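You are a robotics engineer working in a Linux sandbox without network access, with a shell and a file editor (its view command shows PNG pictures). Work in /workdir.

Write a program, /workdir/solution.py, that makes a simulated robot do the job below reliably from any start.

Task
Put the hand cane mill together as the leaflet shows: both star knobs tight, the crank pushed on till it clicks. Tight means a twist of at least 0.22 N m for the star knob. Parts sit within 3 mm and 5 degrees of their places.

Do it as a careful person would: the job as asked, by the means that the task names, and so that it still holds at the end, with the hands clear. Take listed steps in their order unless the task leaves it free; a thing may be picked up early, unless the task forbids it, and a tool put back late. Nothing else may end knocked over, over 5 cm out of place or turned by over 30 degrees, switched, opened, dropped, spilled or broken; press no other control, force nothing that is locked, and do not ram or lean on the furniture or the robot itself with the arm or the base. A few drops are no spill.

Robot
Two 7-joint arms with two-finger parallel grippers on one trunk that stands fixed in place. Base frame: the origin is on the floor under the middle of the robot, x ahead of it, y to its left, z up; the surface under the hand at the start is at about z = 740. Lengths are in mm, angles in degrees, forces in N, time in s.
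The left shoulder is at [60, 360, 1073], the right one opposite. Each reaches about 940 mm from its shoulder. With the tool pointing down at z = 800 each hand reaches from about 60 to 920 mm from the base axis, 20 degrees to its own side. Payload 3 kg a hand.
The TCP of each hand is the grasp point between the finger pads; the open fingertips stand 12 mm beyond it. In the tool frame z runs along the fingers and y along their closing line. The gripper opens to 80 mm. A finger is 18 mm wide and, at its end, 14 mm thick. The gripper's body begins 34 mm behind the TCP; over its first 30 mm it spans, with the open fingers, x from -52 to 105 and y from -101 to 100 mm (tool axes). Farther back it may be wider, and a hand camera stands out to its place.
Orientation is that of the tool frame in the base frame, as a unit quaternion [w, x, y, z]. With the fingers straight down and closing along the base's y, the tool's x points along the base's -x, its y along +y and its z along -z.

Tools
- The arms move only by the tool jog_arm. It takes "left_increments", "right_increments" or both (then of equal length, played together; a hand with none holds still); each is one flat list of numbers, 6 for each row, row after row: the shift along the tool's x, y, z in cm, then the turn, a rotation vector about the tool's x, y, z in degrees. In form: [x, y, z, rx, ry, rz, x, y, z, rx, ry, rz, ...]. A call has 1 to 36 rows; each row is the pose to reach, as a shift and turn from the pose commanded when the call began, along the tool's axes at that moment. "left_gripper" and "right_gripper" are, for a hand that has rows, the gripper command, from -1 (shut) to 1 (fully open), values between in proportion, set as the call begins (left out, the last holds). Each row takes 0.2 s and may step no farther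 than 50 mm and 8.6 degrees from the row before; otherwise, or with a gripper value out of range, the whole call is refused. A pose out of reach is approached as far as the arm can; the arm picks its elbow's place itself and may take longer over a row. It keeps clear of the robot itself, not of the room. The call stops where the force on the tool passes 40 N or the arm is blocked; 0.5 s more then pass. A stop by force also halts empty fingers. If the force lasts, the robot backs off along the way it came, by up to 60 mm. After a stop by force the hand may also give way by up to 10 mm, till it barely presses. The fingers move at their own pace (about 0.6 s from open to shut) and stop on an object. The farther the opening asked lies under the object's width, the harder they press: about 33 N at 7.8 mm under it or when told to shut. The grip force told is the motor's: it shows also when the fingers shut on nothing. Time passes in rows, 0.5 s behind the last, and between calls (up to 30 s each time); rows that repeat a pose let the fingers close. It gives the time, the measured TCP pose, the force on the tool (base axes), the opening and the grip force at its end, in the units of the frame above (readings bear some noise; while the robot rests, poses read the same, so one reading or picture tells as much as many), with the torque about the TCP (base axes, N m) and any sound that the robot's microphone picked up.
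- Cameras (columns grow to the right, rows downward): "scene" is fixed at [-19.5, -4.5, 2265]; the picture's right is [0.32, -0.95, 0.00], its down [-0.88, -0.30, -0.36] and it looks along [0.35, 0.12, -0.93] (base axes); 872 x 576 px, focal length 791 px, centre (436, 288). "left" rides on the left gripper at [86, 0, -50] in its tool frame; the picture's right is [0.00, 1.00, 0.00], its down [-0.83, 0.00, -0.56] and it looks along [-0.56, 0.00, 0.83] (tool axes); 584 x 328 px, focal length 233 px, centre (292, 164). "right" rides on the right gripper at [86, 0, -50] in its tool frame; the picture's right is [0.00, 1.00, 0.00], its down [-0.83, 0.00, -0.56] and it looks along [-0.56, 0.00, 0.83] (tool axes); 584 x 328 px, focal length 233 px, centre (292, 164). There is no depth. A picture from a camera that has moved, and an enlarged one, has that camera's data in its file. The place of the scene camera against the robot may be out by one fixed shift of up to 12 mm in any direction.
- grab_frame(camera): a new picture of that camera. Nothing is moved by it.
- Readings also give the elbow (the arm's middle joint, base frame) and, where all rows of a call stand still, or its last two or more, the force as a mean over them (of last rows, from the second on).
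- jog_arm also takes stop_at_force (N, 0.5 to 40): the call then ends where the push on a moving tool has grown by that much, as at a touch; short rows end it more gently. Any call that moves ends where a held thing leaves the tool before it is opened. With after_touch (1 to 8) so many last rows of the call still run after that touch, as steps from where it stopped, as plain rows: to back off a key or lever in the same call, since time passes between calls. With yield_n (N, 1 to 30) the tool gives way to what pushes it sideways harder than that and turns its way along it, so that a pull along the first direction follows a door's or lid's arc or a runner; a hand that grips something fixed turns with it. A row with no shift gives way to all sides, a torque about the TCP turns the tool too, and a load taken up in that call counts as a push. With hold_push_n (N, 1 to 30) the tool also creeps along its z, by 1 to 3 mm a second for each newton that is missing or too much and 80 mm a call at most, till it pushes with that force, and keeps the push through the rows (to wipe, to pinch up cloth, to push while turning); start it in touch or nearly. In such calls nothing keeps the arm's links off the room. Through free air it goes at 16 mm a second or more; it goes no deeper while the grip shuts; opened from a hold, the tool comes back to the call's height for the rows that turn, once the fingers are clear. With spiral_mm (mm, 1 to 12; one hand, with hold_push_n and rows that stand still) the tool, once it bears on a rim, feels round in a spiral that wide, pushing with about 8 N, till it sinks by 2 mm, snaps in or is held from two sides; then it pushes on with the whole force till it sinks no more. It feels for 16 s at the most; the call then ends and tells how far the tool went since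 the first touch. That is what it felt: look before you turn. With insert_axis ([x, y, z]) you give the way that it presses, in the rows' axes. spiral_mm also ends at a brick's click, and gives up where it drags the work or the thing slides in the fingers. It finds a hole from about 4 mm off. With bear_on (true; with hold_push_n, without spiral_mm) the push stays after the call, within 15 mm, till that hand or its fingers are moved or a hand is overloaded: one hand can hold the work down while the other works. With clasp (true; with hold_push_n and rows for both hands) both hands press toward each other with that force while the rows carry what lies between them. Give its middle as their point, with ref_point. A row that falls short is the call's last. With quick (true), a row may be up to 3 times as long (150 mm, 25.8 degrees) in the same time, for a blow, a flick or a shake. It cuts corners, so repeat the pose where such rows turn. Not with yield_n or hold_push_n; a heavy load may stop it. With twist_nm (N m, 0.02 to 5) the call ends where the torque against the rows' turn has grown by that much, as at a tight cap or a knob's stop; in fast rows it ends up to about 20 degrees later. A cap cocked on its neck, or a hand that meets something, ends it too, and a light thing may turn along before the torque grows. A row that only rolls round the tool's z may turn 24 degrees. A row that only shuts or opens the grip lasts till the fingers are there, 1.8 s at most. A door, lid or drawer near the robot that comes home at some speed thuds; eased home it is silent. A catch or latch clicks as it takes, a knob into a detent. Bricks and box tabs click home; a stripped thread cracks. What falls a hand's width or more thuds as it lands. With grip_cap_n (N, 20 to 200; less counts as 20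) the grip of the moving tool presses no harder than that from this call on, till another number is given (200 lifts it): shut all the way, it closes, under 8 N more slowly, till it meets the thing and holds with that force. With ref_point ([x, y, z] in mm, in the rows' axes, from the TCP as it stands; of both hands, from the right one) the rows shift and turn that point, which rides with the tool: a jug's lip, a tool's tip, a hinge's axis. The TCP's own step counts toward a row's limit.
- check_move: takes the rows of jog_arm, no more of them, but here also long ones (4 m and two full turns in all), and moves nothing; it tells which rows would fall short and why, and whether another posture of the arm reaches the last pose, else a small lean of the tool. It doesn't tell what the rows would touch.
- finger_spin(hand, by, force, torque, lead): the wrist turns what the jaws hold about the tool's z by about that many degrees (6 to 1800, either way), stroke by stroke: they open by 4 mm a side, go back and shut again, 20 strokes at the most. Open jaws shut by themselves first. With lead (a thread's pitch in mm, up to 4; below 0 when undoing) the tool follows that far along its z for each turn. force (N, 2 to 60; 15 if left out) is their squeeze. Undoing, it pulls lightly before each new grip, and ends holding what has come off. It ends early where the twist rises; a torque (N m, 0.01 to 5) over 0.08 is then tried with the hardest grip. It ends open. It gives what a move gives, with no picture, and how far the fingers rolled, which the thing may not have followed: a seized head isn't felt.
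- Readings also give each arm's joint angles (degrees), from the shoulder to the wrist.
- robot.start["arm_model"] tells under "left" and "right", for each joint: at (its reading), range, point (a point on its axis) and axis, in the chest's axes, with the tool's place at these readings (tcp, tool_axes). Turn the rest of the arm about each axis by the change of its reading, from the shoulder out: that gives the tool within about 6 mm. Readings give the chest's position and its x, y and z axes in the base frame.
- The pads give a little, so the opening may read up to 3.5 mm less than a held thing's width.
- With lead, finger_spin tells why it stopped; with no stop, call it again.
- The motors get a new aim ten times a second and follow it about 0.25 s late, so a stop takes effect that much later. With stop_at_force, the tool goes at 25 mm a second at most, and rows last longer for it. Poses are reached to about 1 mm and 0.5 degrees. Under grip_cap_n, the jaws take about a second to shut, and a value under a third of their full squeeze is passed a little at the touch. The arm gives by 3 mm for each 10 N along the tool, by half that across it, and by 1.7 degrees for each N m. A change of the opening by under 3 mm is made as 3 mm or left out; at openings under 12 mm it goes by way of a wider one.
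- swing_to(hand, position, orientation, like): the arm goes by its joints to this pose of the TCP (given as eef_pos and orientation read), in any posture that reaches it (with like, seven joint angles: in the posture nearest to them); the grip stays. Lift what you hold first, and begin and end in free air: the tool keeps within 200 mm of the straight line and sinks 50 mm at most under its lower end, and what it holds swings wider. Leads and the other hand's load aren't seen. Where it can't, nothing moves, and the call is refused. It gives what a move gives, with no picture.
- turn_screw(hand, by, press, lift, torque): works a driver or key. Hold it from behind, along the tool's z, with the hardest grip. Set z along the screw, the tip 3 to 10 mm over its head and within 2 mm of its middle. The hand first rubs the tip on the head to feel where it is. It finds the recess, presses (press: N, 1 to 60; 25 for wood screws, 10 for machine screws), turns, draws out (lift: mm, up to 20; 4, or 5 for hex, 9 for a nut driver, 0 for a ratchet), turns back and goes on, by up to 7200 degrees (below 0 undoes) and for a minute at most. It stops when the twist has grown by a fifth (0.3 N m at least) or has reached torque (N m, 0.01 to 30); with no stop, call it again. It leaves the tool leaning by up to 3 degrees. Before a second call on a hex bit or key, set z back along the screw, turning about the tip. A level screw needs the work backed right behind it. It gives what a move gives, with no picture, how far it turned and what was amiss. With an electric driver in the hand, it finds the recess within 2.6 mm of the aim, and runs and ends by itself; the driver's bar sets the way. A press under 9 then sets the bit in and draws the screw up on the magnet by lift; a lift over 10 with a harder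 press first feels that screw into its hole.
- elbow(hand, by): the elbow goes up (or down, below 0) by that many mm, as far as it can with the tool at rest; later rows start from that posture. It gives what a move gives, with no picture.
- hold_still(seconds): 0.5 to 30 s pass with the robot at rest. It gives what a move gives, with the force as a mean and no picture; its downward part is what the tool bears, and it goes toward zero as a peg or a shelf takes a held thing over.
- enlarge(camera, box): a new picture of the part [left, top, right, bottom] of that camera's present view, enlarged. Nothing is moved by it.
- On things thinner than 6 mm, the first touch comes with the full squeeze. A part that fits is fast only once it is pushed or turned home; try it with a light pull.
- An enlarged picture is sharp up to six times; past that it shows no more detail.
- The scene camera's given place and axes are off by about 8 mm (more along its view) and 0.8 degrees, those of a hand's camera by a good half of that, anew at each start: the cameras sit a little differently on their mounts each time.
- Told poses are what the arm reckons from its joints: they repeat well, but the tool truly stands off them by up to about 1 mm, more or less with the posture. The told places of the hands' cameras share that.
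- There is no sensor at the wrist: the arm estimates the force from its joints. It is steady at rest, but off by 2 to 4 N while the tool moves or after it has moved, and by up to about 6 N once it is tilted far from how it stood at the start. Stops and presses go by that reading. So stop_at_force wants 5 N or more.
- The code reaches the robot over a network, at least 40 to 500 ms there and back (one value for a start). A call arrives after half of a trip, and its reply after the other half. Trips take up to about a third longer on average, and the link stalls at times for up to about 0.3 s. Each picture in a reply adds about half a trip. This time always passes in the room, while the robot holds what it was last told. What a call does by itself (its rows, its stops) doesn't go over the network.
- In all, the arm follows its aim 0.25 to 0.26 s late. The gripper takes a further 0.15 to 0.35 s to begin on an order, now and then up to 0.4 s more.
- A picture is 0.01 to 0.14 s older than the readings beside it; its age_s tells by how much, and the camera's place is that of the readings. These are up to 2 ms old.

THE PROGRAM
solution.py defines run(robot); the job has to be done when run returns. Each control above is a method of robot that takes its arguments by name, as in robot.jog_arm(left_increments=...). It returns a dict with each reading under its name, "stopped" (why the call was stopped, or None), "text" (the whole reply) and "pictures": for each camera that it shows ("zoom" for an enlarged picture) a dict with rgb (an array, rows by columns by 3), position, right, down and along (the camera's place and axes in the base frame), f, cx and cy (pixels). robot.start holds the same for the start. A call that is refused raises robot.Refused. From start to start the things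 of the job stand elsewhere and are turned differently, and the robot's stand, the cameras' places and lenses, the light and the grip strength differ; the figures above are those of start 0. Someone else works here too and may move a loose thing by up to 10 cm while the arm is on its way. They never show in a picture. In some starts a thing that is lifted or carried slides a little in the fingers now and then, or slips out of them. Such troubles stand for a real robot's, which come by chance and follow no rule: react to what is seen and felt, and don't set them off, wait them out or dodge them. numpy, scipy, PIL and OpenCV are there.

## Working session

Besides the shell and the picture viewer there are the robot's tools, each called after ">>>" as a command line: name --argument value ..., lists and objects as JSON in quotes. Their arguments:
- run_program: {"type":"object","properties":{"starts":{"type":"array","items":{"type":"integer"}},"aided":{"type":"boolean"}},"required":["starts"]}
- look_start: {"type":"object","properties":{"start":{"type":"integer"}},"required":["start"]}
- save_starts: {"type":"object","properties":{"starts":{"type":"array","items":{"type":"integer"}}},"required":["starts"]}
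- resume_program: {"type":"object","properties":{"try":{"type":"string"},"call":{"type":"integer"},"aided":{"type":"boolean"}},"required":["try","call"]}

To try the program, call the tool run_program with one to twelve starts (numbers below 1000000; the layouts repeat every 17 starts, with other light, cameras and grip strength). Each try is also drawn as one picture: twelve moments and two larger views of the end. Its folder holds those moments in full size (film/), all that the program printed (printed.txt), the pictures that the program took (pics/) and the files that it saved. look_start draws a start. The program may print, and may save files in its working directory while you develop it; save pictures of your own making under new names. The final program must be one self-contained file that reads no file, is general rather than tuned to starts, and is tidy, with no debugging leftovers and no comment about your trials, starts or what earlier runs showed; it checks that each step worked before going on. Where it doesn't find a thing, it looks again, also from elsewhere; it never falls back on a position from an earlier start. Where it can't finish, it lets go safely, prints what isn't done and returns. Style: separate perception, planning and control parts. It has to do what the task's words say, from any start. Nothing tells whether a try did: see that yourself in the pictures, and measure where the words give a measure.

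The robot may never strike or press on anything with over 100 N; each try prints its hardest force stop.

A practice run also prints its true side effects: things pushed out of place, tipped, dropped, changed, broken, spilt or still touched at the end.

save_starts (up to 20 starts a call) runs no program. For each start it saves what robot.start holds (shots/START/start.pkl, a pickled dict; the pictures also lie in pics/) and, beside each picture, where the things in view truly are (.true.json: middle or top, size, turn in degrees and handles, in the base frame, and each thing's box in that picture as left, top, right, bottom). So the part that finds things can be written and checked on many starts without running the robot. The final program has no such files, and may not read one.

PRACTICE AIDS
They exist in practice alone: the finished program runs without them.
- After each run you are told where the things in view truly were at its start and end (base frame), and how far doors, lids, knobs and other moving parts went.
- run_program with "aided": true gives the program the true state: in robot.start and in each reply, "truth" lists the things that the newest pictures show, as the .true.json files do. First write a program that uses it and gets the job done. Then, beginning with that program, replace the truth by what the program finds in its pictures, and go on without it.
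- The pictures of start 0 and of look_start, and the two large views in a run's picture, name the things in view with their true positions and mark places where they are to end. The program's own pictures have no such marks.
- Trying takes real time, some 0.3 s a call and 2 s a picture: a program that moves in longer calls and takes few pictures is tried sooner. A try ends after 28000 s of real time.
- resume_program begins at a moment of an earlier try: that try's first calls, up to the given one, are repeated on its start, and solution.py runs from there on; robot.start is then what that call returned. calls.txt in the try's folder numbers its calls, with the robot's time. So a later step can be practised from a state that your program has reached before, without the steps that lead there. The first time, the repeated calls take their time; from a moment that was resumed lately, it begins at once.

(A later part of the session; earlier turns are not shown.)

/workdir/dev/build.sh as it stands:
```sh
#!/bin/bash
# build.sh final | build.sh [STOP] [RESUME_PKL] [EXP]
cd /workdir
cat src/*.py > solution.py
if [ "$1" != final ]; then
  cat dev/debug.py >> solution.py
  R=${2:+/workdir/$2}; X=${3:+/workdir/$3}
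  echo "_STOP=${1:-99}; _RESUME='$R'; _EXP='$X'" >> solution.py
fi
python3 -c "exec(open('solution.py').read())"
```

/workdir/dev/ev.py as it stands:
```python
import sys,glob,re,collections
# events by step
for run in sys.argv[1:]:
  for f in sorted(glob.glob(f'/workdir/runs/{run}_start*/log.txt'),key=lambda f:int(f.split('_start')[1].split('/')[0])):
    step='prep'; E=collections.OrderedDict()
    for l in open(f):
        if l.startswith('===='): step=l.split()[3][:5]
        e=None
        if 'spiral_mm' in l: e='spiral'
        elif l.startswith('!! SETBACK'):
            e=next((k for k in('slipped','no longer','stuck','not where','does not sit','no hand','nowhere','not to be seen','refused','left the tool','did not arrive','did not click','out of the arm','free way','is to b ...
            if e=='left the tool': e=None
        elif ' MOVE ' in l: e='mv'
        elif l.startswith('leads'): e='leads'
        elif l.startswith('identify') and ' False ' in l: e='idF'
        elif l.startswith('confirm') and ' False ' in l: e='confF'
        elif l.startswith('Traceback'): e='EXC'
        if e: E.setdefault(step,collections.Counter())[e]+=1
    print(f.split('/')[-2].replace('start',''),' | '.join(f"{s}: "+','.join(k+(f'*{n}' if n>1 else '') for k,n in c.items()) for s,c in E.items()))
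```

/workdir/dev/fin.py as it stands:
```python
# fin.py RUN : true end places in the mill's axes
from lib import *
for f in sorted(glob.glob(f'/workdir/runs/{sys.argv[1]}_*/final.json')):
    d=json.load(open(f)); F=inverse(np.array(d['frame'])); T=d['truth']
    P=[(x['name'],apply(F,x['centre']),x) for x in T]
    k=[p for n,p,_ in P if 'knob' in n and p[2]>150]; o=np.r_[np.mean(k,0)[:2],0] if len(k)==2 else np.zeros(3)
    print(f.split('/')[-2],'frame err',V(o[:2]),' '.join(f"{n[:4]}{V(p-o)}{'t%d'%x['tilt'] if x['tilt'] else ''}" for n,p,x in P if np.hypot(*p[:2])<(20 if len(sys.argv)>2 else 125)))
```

>>> run_program --starts '[20014,21035,22056,23077,24098,25119,26140,27161,28182,29203,30224,31245]'

```text
start 20014: the program ran to its end; ended at 1327 s after 569 calls; force stops 1, the hardest at 40 N; side effects: none; picture: runs/051_start20014/film.png
truly, at the start (base frame, mm): juice pan middle [407.0, 314.0, 752.0], turned 125.0 degrees; pulp sieve middle [537.0, 515.0, 750.0], turned 32.0 degrees; low bearing block middle [528.0, -3.0, 749.0], turned -8.0 degrees; tall bearing block middle [675.0, -38.0, 764.0], turned 178.0 degrees; pinned bearing block middle [710.0, 65.0, 755.0], turned 165.0 degrees; rubber buffer middle [631.0, 29.0, 748.0], turned 145.0 degrees; low bearing block middle [604.0, -65.0, 749.0], turned 88.0 degrees; tall bearing block middle [867.0, -307.0, 764.0], turned 164.0 degrees; pinned bearing block middle [452.0, 177.0, 755.0], turned 9.0 degrees; rubber buffer middle [456.0, -191.0, 748.0], turned -116.0 degrees; short roller middle [694.0, 396.0, 776.0], turned 21.0 degrees; long roller middle [777.0, 413.0, 776.0], turned 21.0 degrees; bridge plate middle [794.0, 143.0, 759.0], turned -73.0 degrees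; gear cover middle [721.0, 572.0, 811.0], turned -115.0 degrees; star knob middle [844.0, -8.0, 754.0], turned 26.0 degrees; star knob middle [480.0, -253.0, 754.0], turned -118.0 degrees
truly, at the end (base frame, mm): juice pan middle [622.0, 180.0, 762.0], turned 95.0 degrees; pulp sieve middle [623.0, 179.0, 772.0], turned -86.0 degrees; tall bearing block middle [626.0, 121.0, 836.0], turned 94.0 degrees; pinned bearing block middle [617.0, 238.0, 876.0], turned -86.0 degrees; pinned bearing block middle [626.0, 121.0, 876.0], turned -86.0 degrees; rubber buffer middle [617.0, 238.0, 887.0], turned -51.0 degrees; short roller middle [621.0, 190.0, 812.0], turned 4.0 degrees; long roller middle [622.0, 178.0, 861.0], turned -176.0 degrees; bridge plate middle [623.0, 179.0, 901.0], turned -85.0 degrees; gear cover middle [615.0, 272.0, 821.0], turned -86.0 degrees; star knob middle [639.0, 239.0, 920.0], turned -76.0 degrees; star knob middle [605.0, 120.0, 920.0], turned -130.0 degrees; crank middle [631.0, 53.0, 817.0], turned 6.0 degrees
The mill is put together.

start 21035: the program ran to its end; ended at 1509 s after 649 calls; force stops 0; side effects: none; picture: runs/051_start21035/film.png
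truly, at the start (base frame, mm): juice pan middle [428.0, 331.0, 752.0], turned -37.0 degrees; pulp sieve middle [447.0, 506.0, 750.0], turned 90.0 degrees; low bearing block middle [827.0, -97.0, 749.0], turned 106.0 degrees; tall bearing block middle [427.0, -37.0, 764.0], turned -62.0 degrees; pinned bearing block middle [768.0, 117.0, 755.0], turned -87.0 degrees; rubber buffer middle [556.0, -152.0, 748.0], turned -41.0 degrees; low bearing block middle [570.0, -97.0, 749.0], turned 168.0 degrees; tall bearing block middle [630.0, -334.0, 764.0], turned -154.0 degrees; pinned bearing block middle [437.0, -228.0, 755.0], turned 79.0 degrees; rubber buffer middle [565.0, -383.0, 748.0], turned -62.0 degrees; short roller middle [661.0, 290.0, 776.0], turned -9.0 degrees; long roller middle [741.0, 263.0, 776.0], turned -9.0 degrees; bridge plate middle [758.0, 4.0, 759.0], turned -85.0 degrees; gear cover middle [717.0, 554.0, 811.0], turned 118.0 degrees; star knob middle [692.0, -75.0, 754.0], turned -152.0 degrees; star knob middle [674.0, -186.0, 754.0], turned 6.0 degrees
truly, at the end (base frame, mm): juice pan middle [593.0, 49.0, 762.0], turned -85.0 degrees; pulp sieve middle [593.0, 49.0, 772.0], turned 95.0 degrees; tall bearing block middle [598.0, -8.0, 836.0], turned 95.0 degrees; pinned bearing block middle [588.0, 109.0, 876.0], turned -85.0 degrees; low bearing block middle [598.0, -8.0, 803.0], turned 94.0 degrees; pinned bearing block middle [598.0, -7.0, 876.0], turned -85.0 degrees; short roller middle [592.0, 61.0, 812.0], turned 5.0 degrees; long roller middle [593.0, 48.0, 861.0], turned -175.0 degrees; bridge plate middle [593.0, 50.0, 901.0], turned -85.0 degrees; gear cover middle [585.0, 142.0, 821.0], turned -85.0 degrees; star knob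 middle [609.0, 110.0, 920.0], turned -15.0 degrees; star knob middle [577.0, -9.0, 920.0], turned 50.0 degrees; crank middle [604.0, -76.0, 817.0], turned 6.0 degrees
The mill is put together.

start 22056: the program ran to its end; ended at 1316 s after 591 calls; force stops 0; side effects: none; picture: runs/051_start22056/film.png
truly, at the start (base frame, mm): juice pan middle [439.0, 226.0, 752.0], turned 17.0 degrees; pulp sieve middle [685.0, 520.0, 750.0], turned -71.0 degrees; low bearing block middle [506.0, -106.0, 749.0], turned 118.0 degrees; tall bearing block middle [634.0, -236.0, 764.0], turned 61.0 degrees; pinned bearing block middle [535.0, -452.0, 755.0], turned -138.0 degrees; rubber buffer middle [803.0, -204.0, 748.0], turned 17.0 degrees; low bearing block middle [773.0, -128.0, 749.0], turned -68.0 degrees; tall bearing block middle [625.0, -120.0, 764.0], turned -142.0 degrees; pinned bearing block middle [800.0, 49.0, 755.0], turned 168.0 degrees; rubber buffer middle [498.0, -183.0, 748.0], turned -122.0 degrees; short roller middle [639.0, 290.0, 776.0], turned 6.0 degrees; long roller middle [724.0, 285.0, 776.0], turned 6.0 degrees; bridge plate middle [739.0, -2.0, 759.0], turned -88.0 degrees; gear cover middle [697.0, 120.0, 811.0], turned -14.0 degrees; star knob middle [664.0, -53.0, 754.0], turned -121.0 degrees; star knob middle [487.0, -307.0, 754.0], turned 146.0 degrees
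truly, at the end (base frame, mm): juice pan middle [576.0, 51.0, 762.0], turned 92.0 degrees; pulp sieve middle [576.0, 51.0, 772.0], turned -88.0 degrees; pinned bearing block middle [575.0, 110.0, 876.0], turned 92.0 degrees; rubber buffer middle [574.0, 110.0, 887.0], turned -60.0 degrees; short roller middle [577.0, 62.0, 812.0], turned 2.0 degrees; long roller middle [577.0, 48.0, 861.0], turned -178.0 degrees; bridge plate middle [577.0, 52.0, 901.0], turned -88.0 degrees; gear cover middle [574.0, 143.0, 821.0], turned -88.0 degrees; star knob middle [596.0, 110.0, 920.0], turned -136.0 degrees; star knob middle [558.0, -8.0, 920.0], turned 112.0 degrees; crank middle [582.0, -76.0, 817.0], turned 178.0 degrees
The mill is put together.

start 23077: the program ran to its end; ended at 1642 s after 626 calls; force stops 0; side effects: none; picture: runs/051_start23077/film.png
truly, at the start (base frame, mm): juice pan middle [526.0, 415.0, 752.0], turned 153.0 degrees; pulp sieve middle [606.0, 627.0, 750.0], turned -25.0 degrees; low bearing block middle [618.0, -42.0, 749.0], turned -173.0 degrees; tall bearing block middle [752.0, 224.0, 764.0], turned 156.0 degrees; pinned bearing block middle [503.0, 51.0, 755.0], turned -136.0 degrees; rubber buffer middle [596.0, -122.0, 748.0], turned -9.0 degrees; low bearing block middle [648.0, 38.0, 749.0], turned 19.0 degrees; tall bearing block middle [391.0, -95.0, 764.0], turned 46.0 degrees; pinned bearing block middle [435.0, 277.0, 755.0], turned -105.0 degrees; rubber buffer middle [342.0, 7.0, 748.0], turned -42.0 degrees; short roller middle [651.0, 454.0, 776.0], turned 6.0 degrees; long roller middle [736.0, 450.0, 776.0], turned 6.0 degrees; bridge plate middle [759.0, 112.0, 759.0], turned -101.0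 degrees; gear cover middle [791.0, 638.0, 811.0], turned 158.0 degrees; star knob middle [564.0, 88.0, 754.0], turned 168.0 degrees; star knob middle [703.0, -61.0, 754.0], turned 99.0 degrees
truly, at the end (base frame, mm): juice pan middle [592.0, 193.0, 762.0], turned 91.0 degrees; pulp sieve middle [593.0, 192.0, 772.0], turned -89.0 degrees; pinned bearing block middle [591.0, 252.0, 876.0], turned -89.0 degrees; rubber buffer middle [591.0, 252.0, 887.0], turned 98.0 degrees; short roller middle [592.0, 204.0, 812.0], turned 2.0 degrees; long roller middle [592.0, 191.0, 861.0], turned -179.0 degrees; bridge plate middle [592.0, 192.0, 901.0], turned -89.0 degrees; gear cover middle [590.0, 285.0, 821.0], turned -89.0 degrees; star knob middle [612.0, 252.0, 920.0], turned -136.0 degrees; star knob middle [572.0, 135.0, 920.0], turned 104.0 degrees; crank middle [595.0, 66.0, 817.0], turned -180.0 degrees
The mill is put together.

start 24098: the program ran to its end; ended at 1250 s after 566 calls; force stops 0; side effects: none; picture: runs/051_start24098/film.png
truly, at the start (base frame, mm): juice pan middle [546.0, 269.0, 752.0], turned -69.0 degrees; pulp sieve middle [474.0, 387.0, 750.0], turned -85.0 degrees; low bearing block middle [485.0, 59.0, 749.0], turned 5.0 degrees; tall bearing block middle [507.0, -277.0, 764.0], turned -44.0 degrees; pinned bearing block middle [671.0, -439.0, 755.0], turned 43.0 degrees; rubber buffer middle [493.0, 2.0, 748.0], turned 26.0 degrees; low bearing block middle [490.0, -92.0, 749.0], turned 122.0 degrees; tall bearing block middle [740.0, -181.0, 764.0], turned -143.0 degrees; pinned bearing block middle [891.0, -158.0, 755.0], turned -176.0 degrees; rubber buffer middle [628.0, -374.0, 748.0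], turned 65.0 degrees; short roller middle [701.0, 362.0, 776.0], turned -12.0 degrees; long roller middle [780.0, 331.0, 776.0], turned -12.0 degrees; bridge plate middle [770.0, 140.0, 759.0], turned -102.0 degrees; gear cover middle [456.0, 508.0, 811.0], turned -103.0 degrees; star knob middle [729.0, 1.0, 754.0], turned 120.0 degrees; star knob middle [666.0, -112.0, 754.0], turned 4.0 degrees
truly, at the end (base frame, mm): juice pan middle [608.0, 73.0, 762.0], turned -88.0 degrees; pulp sieve middle [608.0, 73.0, 772.0], turned 92.0 degrees; rubber buffer middle [606.0, 132.0, 887.0], turned 43.0 degrees; pinned bearing block middle [606.0, 133.0, 876.0], turned 92.0 degrees; short roller middle [608.0, 85.0, 812.0], turned 2.0 degrees; long roller middle [608.0, 72.0, 861.0], turned -178.0 degrees; bridge plate middle [608.0, 73.0, 901.0], turned -88.0 degrees; gear cover middle [605.0, 166.0, 821.0], turned -88.0 degrees; star knob middle [627.0, 133.0, 920.0], turned -140.0 degrees; star knob middle [589.0, 15.0, 920.0], turned -9.0 degrees; crank middle [612.0, -52.0, 817.0], turned 2.0 degrees
The mill is put together.

start 25119: the program ran to its end; ended at 1182 s after 521 calls; force stops 0; side effects: none; picture: runs/051_start25119/film.png
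truly, at the start (base frame, mm): juice pan middle [366.0, 216.0, 752.0], turned 161.0 degrees; pulp sieve middle [414.0, 492.0, 750.0], turned -74.0 degrees; low bearing block middle [635.0, 89.0, 749.0], turned -89.0 degrees; tall bearing block middle [685.0, 304.0, 764.0], turned 10.0 degrees; pinned bearing block middle [641.0, -314.0, 755.0], turned -174.0 degrees; rubber buffer middle [406.0, -70.0, 748.0], turned -53.0 degrees; low bearing block middle [622.0, -127.0, 749.0], turned -179.0 degrees; tall bearing block middle [527.0, -215.0, 764.0], turned 175.0 degrees; pinned bearing block middle [646.0, 25.0, 755.0], turned 89.0 degrees; rubber buffer middle [725.0, 1.0, 748.0], turned -100.0 degrees; short roller middle [605.0, 440.0, 776.0], turned 31.0 degrees; long roller middle [684.0, 472.0, 776.0], turned 31.0 degrees; bridge plate middle [741.0, 135.0, 759.0], turned -87.0 degrees; gear cover middle [724.0, 636.0, 811.0], turned 97.0 degrees; star knob middle [808.0, -169.0, 754.0], turned -124.0 degrees; star knob middle [450.0, -328.0, 754.0], turned 137.0 degrees
truly, at the end (base frame, mm): juice pan middle [542.0, 199.0, 762.0], turned 96.0 degrees; pulp sieve middle [543.0, 199.0, 772.0], turned -84.0 degrees; tall bearing block middle [549.0, 142.0, 836.0], turned 96.0 degrees; pinned bearing block middle [537.0, 258.0, 876.0], turned -84.0 degrees; rubber buffer middle [537.0, 258.0, 887.0], turned 25.0 degrees; short roller middle [542.0, 210.0, 812.0], turned 6.0 degrees; long roller middle [544.0, 196.0, 861.0], turned -174.0 degrees; bridge plate middle [543.0, 199.0, 901.0], turned -84.0 degrees; gear cover middle [534.0, 291.0, 821.0], turned -84.0 degrees; star knob middle [528.0, 140.0, 920.0], turned -8.0 degrees; star knob middle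 [558.0, 259.0, 920.0], turned -135.0 degrees; crank middle [556.0, 72.0, 817.0], turned -180.0 degrees
The mill is put together.

start 26140: the program ran to its end; ended at 1717 s after 731 calls; force stops 0; side effects: none; picture: runs/051_start26140/film.png
truly, at the start (base frame, mm): juice pan middle [398.0, 272.0, 752.0], turned -67.0 degrees; pulp sieve middle [524.0, 490.0, 750.0], turned 11.0 degrees; low bearing block middle [656.0, -175.0, 749.0], turned 47.0 degrees; tall bearing block middle [543.0, -222.0, 764.0], turned 18.0 degrees; pinned bearing block middle [360.0, -144.0, 755.0], turned 116.0 degrees; rubber buffer middle [805.0, -303.0, 748.0], turned -51.0 degrees; low bearing block middle [443.0, -180.0, 749.0], turned 35.0 degrees; tall bearing block middle [551.0, -134.0, 764.0], turned 140.0 degrees; pinned bearing block middle [639.0, -277.0, 755.0], turned -28.0 degrees; rubber buffer middle [395.0, -295.0, 748.0], turned -148.0 degrees; short roller middle [652.0, 422.0, 776.0], turned -6.0 degrees; long roller middle [734.0, 400.0, 776.0], turned -6.0 degrees; bridge plate middle [709.0, 27.0, 759.0], turned -56.0 degrees; gear cover middle [635.0, 685.0, 811.0], turned 179.0 degrees; star knob middle [604.0, 9.0, 754.0], turned -177.0 degrees; star knob middle [528.0, -322.0, 754.0], turned 68.0 degrees
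truly, at the end (base frame, mm): pinned bearing block middle [567.0, 204.0, 876.0], turned 88.0 degrees; rubber buffer middle [567.0, 204.0, 887.0], turned 18.0 degrees; long roller middle [565.0, 143.0, 861.0], turned 178.0 degrees; bridge plate middle [565.0, 145.0, 901.0], turned -92.0 degrees; gear cover middle [569.0, 238.0, 821.0], turned -92.0 degrees; star knob middle [588.0, 202.0, 920.0], turned 161.0 degrees; star knob middle [541.0, 88.0, 920.0], turned 108.0 degrees; crank middle [560.0, 18.0, 817.0], turned 175.0 degrees
The mill is put together.

start 27161: the program ran to its end; ended at 1433 s after 567 calls; force stops 0; side effects: none; picture: runs/051_start27161/film.png
truly, at the start (base frame, mm): juice pan middle [501.0, 329.0, 752.0], turned -150.0 degrees; pulp sieve middle [585.0, 648.0, 750.0], turned -110.0 degrees; low bearing block middle [807.0, -242.0, 749.0], turned -158.0 degrees; tall bearing block middle [402.0, 71.0, 764.0], turned 46.0 degrees; pinned bearing block middle [716.0, -170.0, 755.0], turned -172.0 degrees; rubber buffer middle [553.0, -379.0, 748.0], turned 32.0 degrees; low bearing block middle [522.0, -199.0, 749.0], turned -28.0 degrees; tall bearing block middle [499.0, -127.0, 764.0], turned -150.0 degrees; pinned bearing block middle [452.0, -20.0, 755.0], turned -88.0 degrees; rubber buffer middle [551.0, -314.0, 748.0], turned 133.0 degrees; short roller middle [634.0, 430.0, 776.0], turned -4.0 degrees; long roller middle [716.0, 410.0, 776.0], turned -4.0 degrees; bridge plate middle [706.0, 29.0, 759.0], turned -115.0 degrees; gear cover middle [790.0, 351.0, 811.0], turned -2.0 degrees; star knob middle [425.0, -281.0, 754.0], turned -104.0 degrees; star knob middle [416.0, -90.0, 754.0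], turned 121.0 degrees
truly, at the end (base frame, mm): juice pan middle [552.0, 112.0, 762.0], turned 91.0 degrees; pulp sieve middle [553.0, 112.0, 772.0], turned 91.0 degrees; tall bearing block middle [552.0, 171.0, 836.0], turned 91.0 degrees; pinned bearing block middle [552.0, 171.0, 876.0], turned 91.0 degrees; rubber buffer middle [551.0, 171.0, 887.0], turned -77.0 degrees; short roller middle [553.0, 123.0, 812.0], turned 1.0 degrees; long roller middle [553.0, 110.0, 861.0], turned -179.0 degrees; bridge plate middle [553.0, 112.0, 901.0], turned -88.0 degrees; gear cover middle [551.0, 205.0, 821.0], turned -89.0 degrees; star knob middle [533.0, 54.0, 920.0], turned -137.0 degrees; star knob middle [573.0, 171.0, 920.0], turned 112.0 degrees; crank middle [556.0, -15.0, 817.0], turned 176.0 degrees
The mill is put together.

start 28182: the program ran to its end; ended at 1725 s after 647 calls; force stops 0; side effects: none; picture: runs/051_start28182/film.png
truly, at the start (base frame, mm): juice pan middle [414.0, 269.0, 752.0], turned -110.0 degrees; pulp sieve middle [524.0, 557.0, 750.0], turned -109.0 degrees; low bearing block middle [407.0, -380.0, 749.0], turned 155.0 degrees; tall bearing block middle [508.0, -319.0, 764.0], turned 133.0 degrees; pinned bearing block middle [710.0, -60.0, 755.0], turned -171.0 degrees; rubber buffer middle [773.0, -371.0, 748.0], turned -1.0 degrees; low bearing block middle [619.0, -66.0, 749.0], turned -69.0 degrees; tall bearing block middle [416.0, -295.0, 764.0], turned -125.0 degrees; pinned bearing block middle [352.0, 65.0, 755.0], turned -173.0 degrees; rubber buffer middle [472.0, -380.0, 748.0], turned -83.0 degrees; short roller middle [627.0, 377.0, 776.0], turned 17.0 degrees; long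 roller middle [711.0, 389.0, 776.0], turned 17.0 degrees; bridge plate middle [688.0, 101.0, 759.0], turned -78.0 degrees; gear cover middle [642.0, 560.0, 811.0], turned -5.0 degrees; star knob middle [389.0, -102.0, 754.0], turned -178.0 degrees; star knob middle [775.0, -299.0, 754.0], turned -74.0 degrees
truly, at the end (base frame, mm): juice pan middle [548.0, 87.0, 762.0], turned -94.0 degrees; pinned bearing block middle [552.0, 146.0, 876.0], turned -93.0 degrees; rubber buffer middle [552.0, 146.0, 887.0], turned 78.0 degrees; long roller middle [549.0, 84.0, 861.0], turned 177.0 degrees; bridge plate middle [549.0, 86.0, 901.0], turned -93.0 degrees; gear cover middle [555.0, 179.0, 821.0], turned -94.0 degrees; star knob middle [524.0, 31.0, 920.0], turned 159.0 degrees; star knob middle [574.0, 144.0, 920.0], turned 38.0 degrees; crank middle [541.0, -40.0, 817.0], turned 170.0 degrees
The mill is put together.

start 29203: the program ran to its end; ended at 1724 s after 677 calls; force stops 0; side effects: none; picture: runs/051_start29203/film.png
truly, at the start (base frame, mm): juice pan middle [410.0, 290.0, 752.0], turned -122.0 degrees; pulp sieve middle [376.0, 546.0, 750.0], turned 66.0 degrees; low bearing block middle [497.0, 79.0, 749.0], turned -152.0 degrees; tall bearing block middle [849.0, -83.0, 764.0], turned -91.0 degrees; pinned bearing block middle [777.0, 47.0, 755.0], turned -176.0 degrees; rubber buffer middle [490.0, 191.0, 748.0], turned 152.0 degrees; low bearing block middle [502.0, -58.0, 749.0], turned -3.0 degrees; tall bearing block middle [680.0, 59.0, 764.0], turned 14.0 degrees; pinned bearing block middle [390.0, 111.0, 755.0], turned -161.0 degrees; rubber buffer middle [674.0, 129.0, 748.0], turned 52.0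 degrees; short roller middle [637.0, 508.0, 776.0], turned -9.0 degrees; long roller middle [718.0, 482.0, 776.0], turned -9.0 degrees; bridge plate middle [755.0, 226.0, 759.0], turned -101.0 degrees; gear cover middle [800.0, 656.0, 811.0], turned 34.0 degrees; star knob middle [577.0, 71.0, 754.0], turned 137.0 degrees; star knob middle [601.0, -293.0, 754.0], turned -112.0 degrees
truly, at the end (base frame, mm): juice pan middle [580.0, 232.0, 762.0], turned -87.0 degrees; pulp sieve middle [580.0, 233.0, 772.0], turned 93.0 degrees; pinned bearing block middle [577.0, 292.0, 876.0], turned -87.0 degrees; rubber buffer middle [576.0, 292.0, 887.0], turned 143.0 degrees; tall bearing block middle [584.0, 175.0, 836.0], turned 94.0 degrees; pinned bearing block middle [584.0, 176.0, 876.0], turned 93.0 degrees; short roller middle [580.0, 244.0, 812.0], turned 4.0 degrees; long roller middle [581.0, 230.0, 861.0], turned -176.0 degrees; bridge plate middle [581.0, 233.0, 901.0], turned -87.0 degrees; gear cover middle [576.0, 325.0, 821.0], turned -87.0 degrees; star knob middle [563.0, 174.0, 920.0], turned 171.0 degrees; star knob middle [598.0, 293.0, 920.0], turned -16.0 degrees; crank middle [588.0, 106.0, 817.0], turned 5.0 degrees
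The mill is put together.

start 30224: the program ran to its end; ended at 1360 s after 568 calls; force stops 0; side effects: none; picture: runs/051_start30224/film.png
truly, at the start (base frame, mm): juice pan middle [463.0, 275.0, 752.0], turned 17.0 degrees; pulp sieve middle [478.0, 526.0, 750.0], turned -120.0 degrees; low bearing block middle [718.0, 139.0, 749.0], turned 67.0 degrees; tall bearing block middle [675.0, 36.0, 764.0], turned -3.0 degrees; pinned bearing block middle [865.0, 225.0, 755.0], turned 16.0 degrees; rubber buffer middle [507.0, -330.0, 748.0], turned -33.0 degrees; low bearing block middle [725.0, -47.0, 749.0], turned 37.0 degrees; tall bearing block middle [586.0, -8.0, 764.0], turned 124.0 degrees; pinned bearing block middle [500.0, 48.0, 755.0], turned -91.0 degrees; rubber buffer middle [825.0, -124.0, 748.0], turned 73.0 degrees; short roller middle [716.0, 403.0, 776.0], turned -1.0 degrees; long roller middle [799.0, 389.0, 776.0], turned -1.0 degrees; bridge plate middle [777.0, 80.0, 759.0], turned -96.0 degrees; gear cover middle [838.0, 571.0, 811.0], turned -144.0 degrees; star knob middle [405.0, 124.0, 754.0], turned 3.0 degrees; star knob middle [705.0, -106.0, 754.0], turned -10.0 degrees
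truly, at the end (base frame, mm): juice pan middle [623.0, 154.0, 762.0], turned -95.0 degrees; pulp sieve middle [624.0, 155.0, 772.0], turned -96.0 degrees; pinned bearing block middle [629.0, 213.0, 876.0], turned -95.0 degrees; rubber buffer middle [628.0, 213.0, 887.0], turned -87.0 degrees; short roller middle [625.0, 166.0, 812.0], turned -6.0 degrees; long roller middle [623.0, 152.0, 861.0], turned 175.0 degrees; bridge plate middle [623.0, 155.0, 901.0], turned -96.0 degrees; gear cover middle [633.0, 247.0, 821.0], turned -96.0 degrees; star knob middle [650.0, 211.0, 920.0], turned 35.0 degrees; star knob middle [597.0, 99.0, 920.0], turned -20.0 degrees; crank middle [612.0, 28.0, 817.0], turned 1.0 degrees
The mill is put together.

start 31245: the program ran to its end; ended at 3189 s after 1292 calls; force stops 2, the hardest at 44 N; side effects: none; picture: runs/051_start31245/film.png
truly, at the start (base frame, mm): juice pan middle [466.0, 344.0, 752.0], turned 78.0 degrees; pulp sieve middle [484.0, 510.0, 750.0], turned -76.0 degrees; low bearing block middle [681.0, 25.0, 749.0], turned -70.0 degrees; tall bearing block middle [822.0, -72.0, 764.0], turned 76.0 degrees; pinned bearing block middle [435.0, 164.0, 755.0], turned 168.0 degrees; rubber buffer middle [456.0, -301.0, 748.0], turned 136.0 degrees; low bearing block middle [708.0, -80.0, 749.0], turned 96.0 degrees; tall bearing block middle [598.0, -22.0, 764.0], turned 126.0 degrees; pinned bearing block middle [721.0, -176.0, 755.0], turned -91.0 degrees; rubber buffer middle [653.0, -272.0, 748.0], turned 159.0 degrees; short roller middle [613.0, 475.0, 776.0], turned 15.0 degrees; long roller middle [697.0, 485.0, 776.0], turned 15.0 degrees; bridge plate middle [715.0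, 196.0, 759.0], turned -66.0 degrees; gear cover middle [704.0, 684.0, 811.0], turned 67.0 degrees; star knob middle [595.0, -359.0, 754.0], turned 80.0 degrees; star knob middle [393.0, -5.0, 754.0], turned -143.0 degrees
truly, at the end (base frame, mm): juice pan middle [551.0, 169.0, 762.0], turned 92.0 degrees; pulp sieve middle [551.0, 168.0, 772.0], turned -88.0 degrees; low bearing block middle [555.0, 110.0, 803.0], turned 93.0 degrees; tall bearing block middle [554.0, 110.0, 836.0], turned 93.0 degrees; short roller middle [551.0, 180.0, 812.0], turned 3.0 degrees; long roller middle [551.0, 168.0, 861.0], turned -177.0 degrees; bridge plate middle [552.0, 169.0, 901.0], turned -88.0 degrees; gear cover middle [547.0, 260.0, 821.0], turned -87.0 degrees; star knob middle [534.0, 109.0, 920.0], turned 107.0 degrees; star knob middle [571.0, 227.0, 920.0], turned -139.0 degrees; crank middle [503.0, -95.0, 753.0], turned -10.0 degrees
Stopped: the crank did not click.
Not fitted: crank.
```

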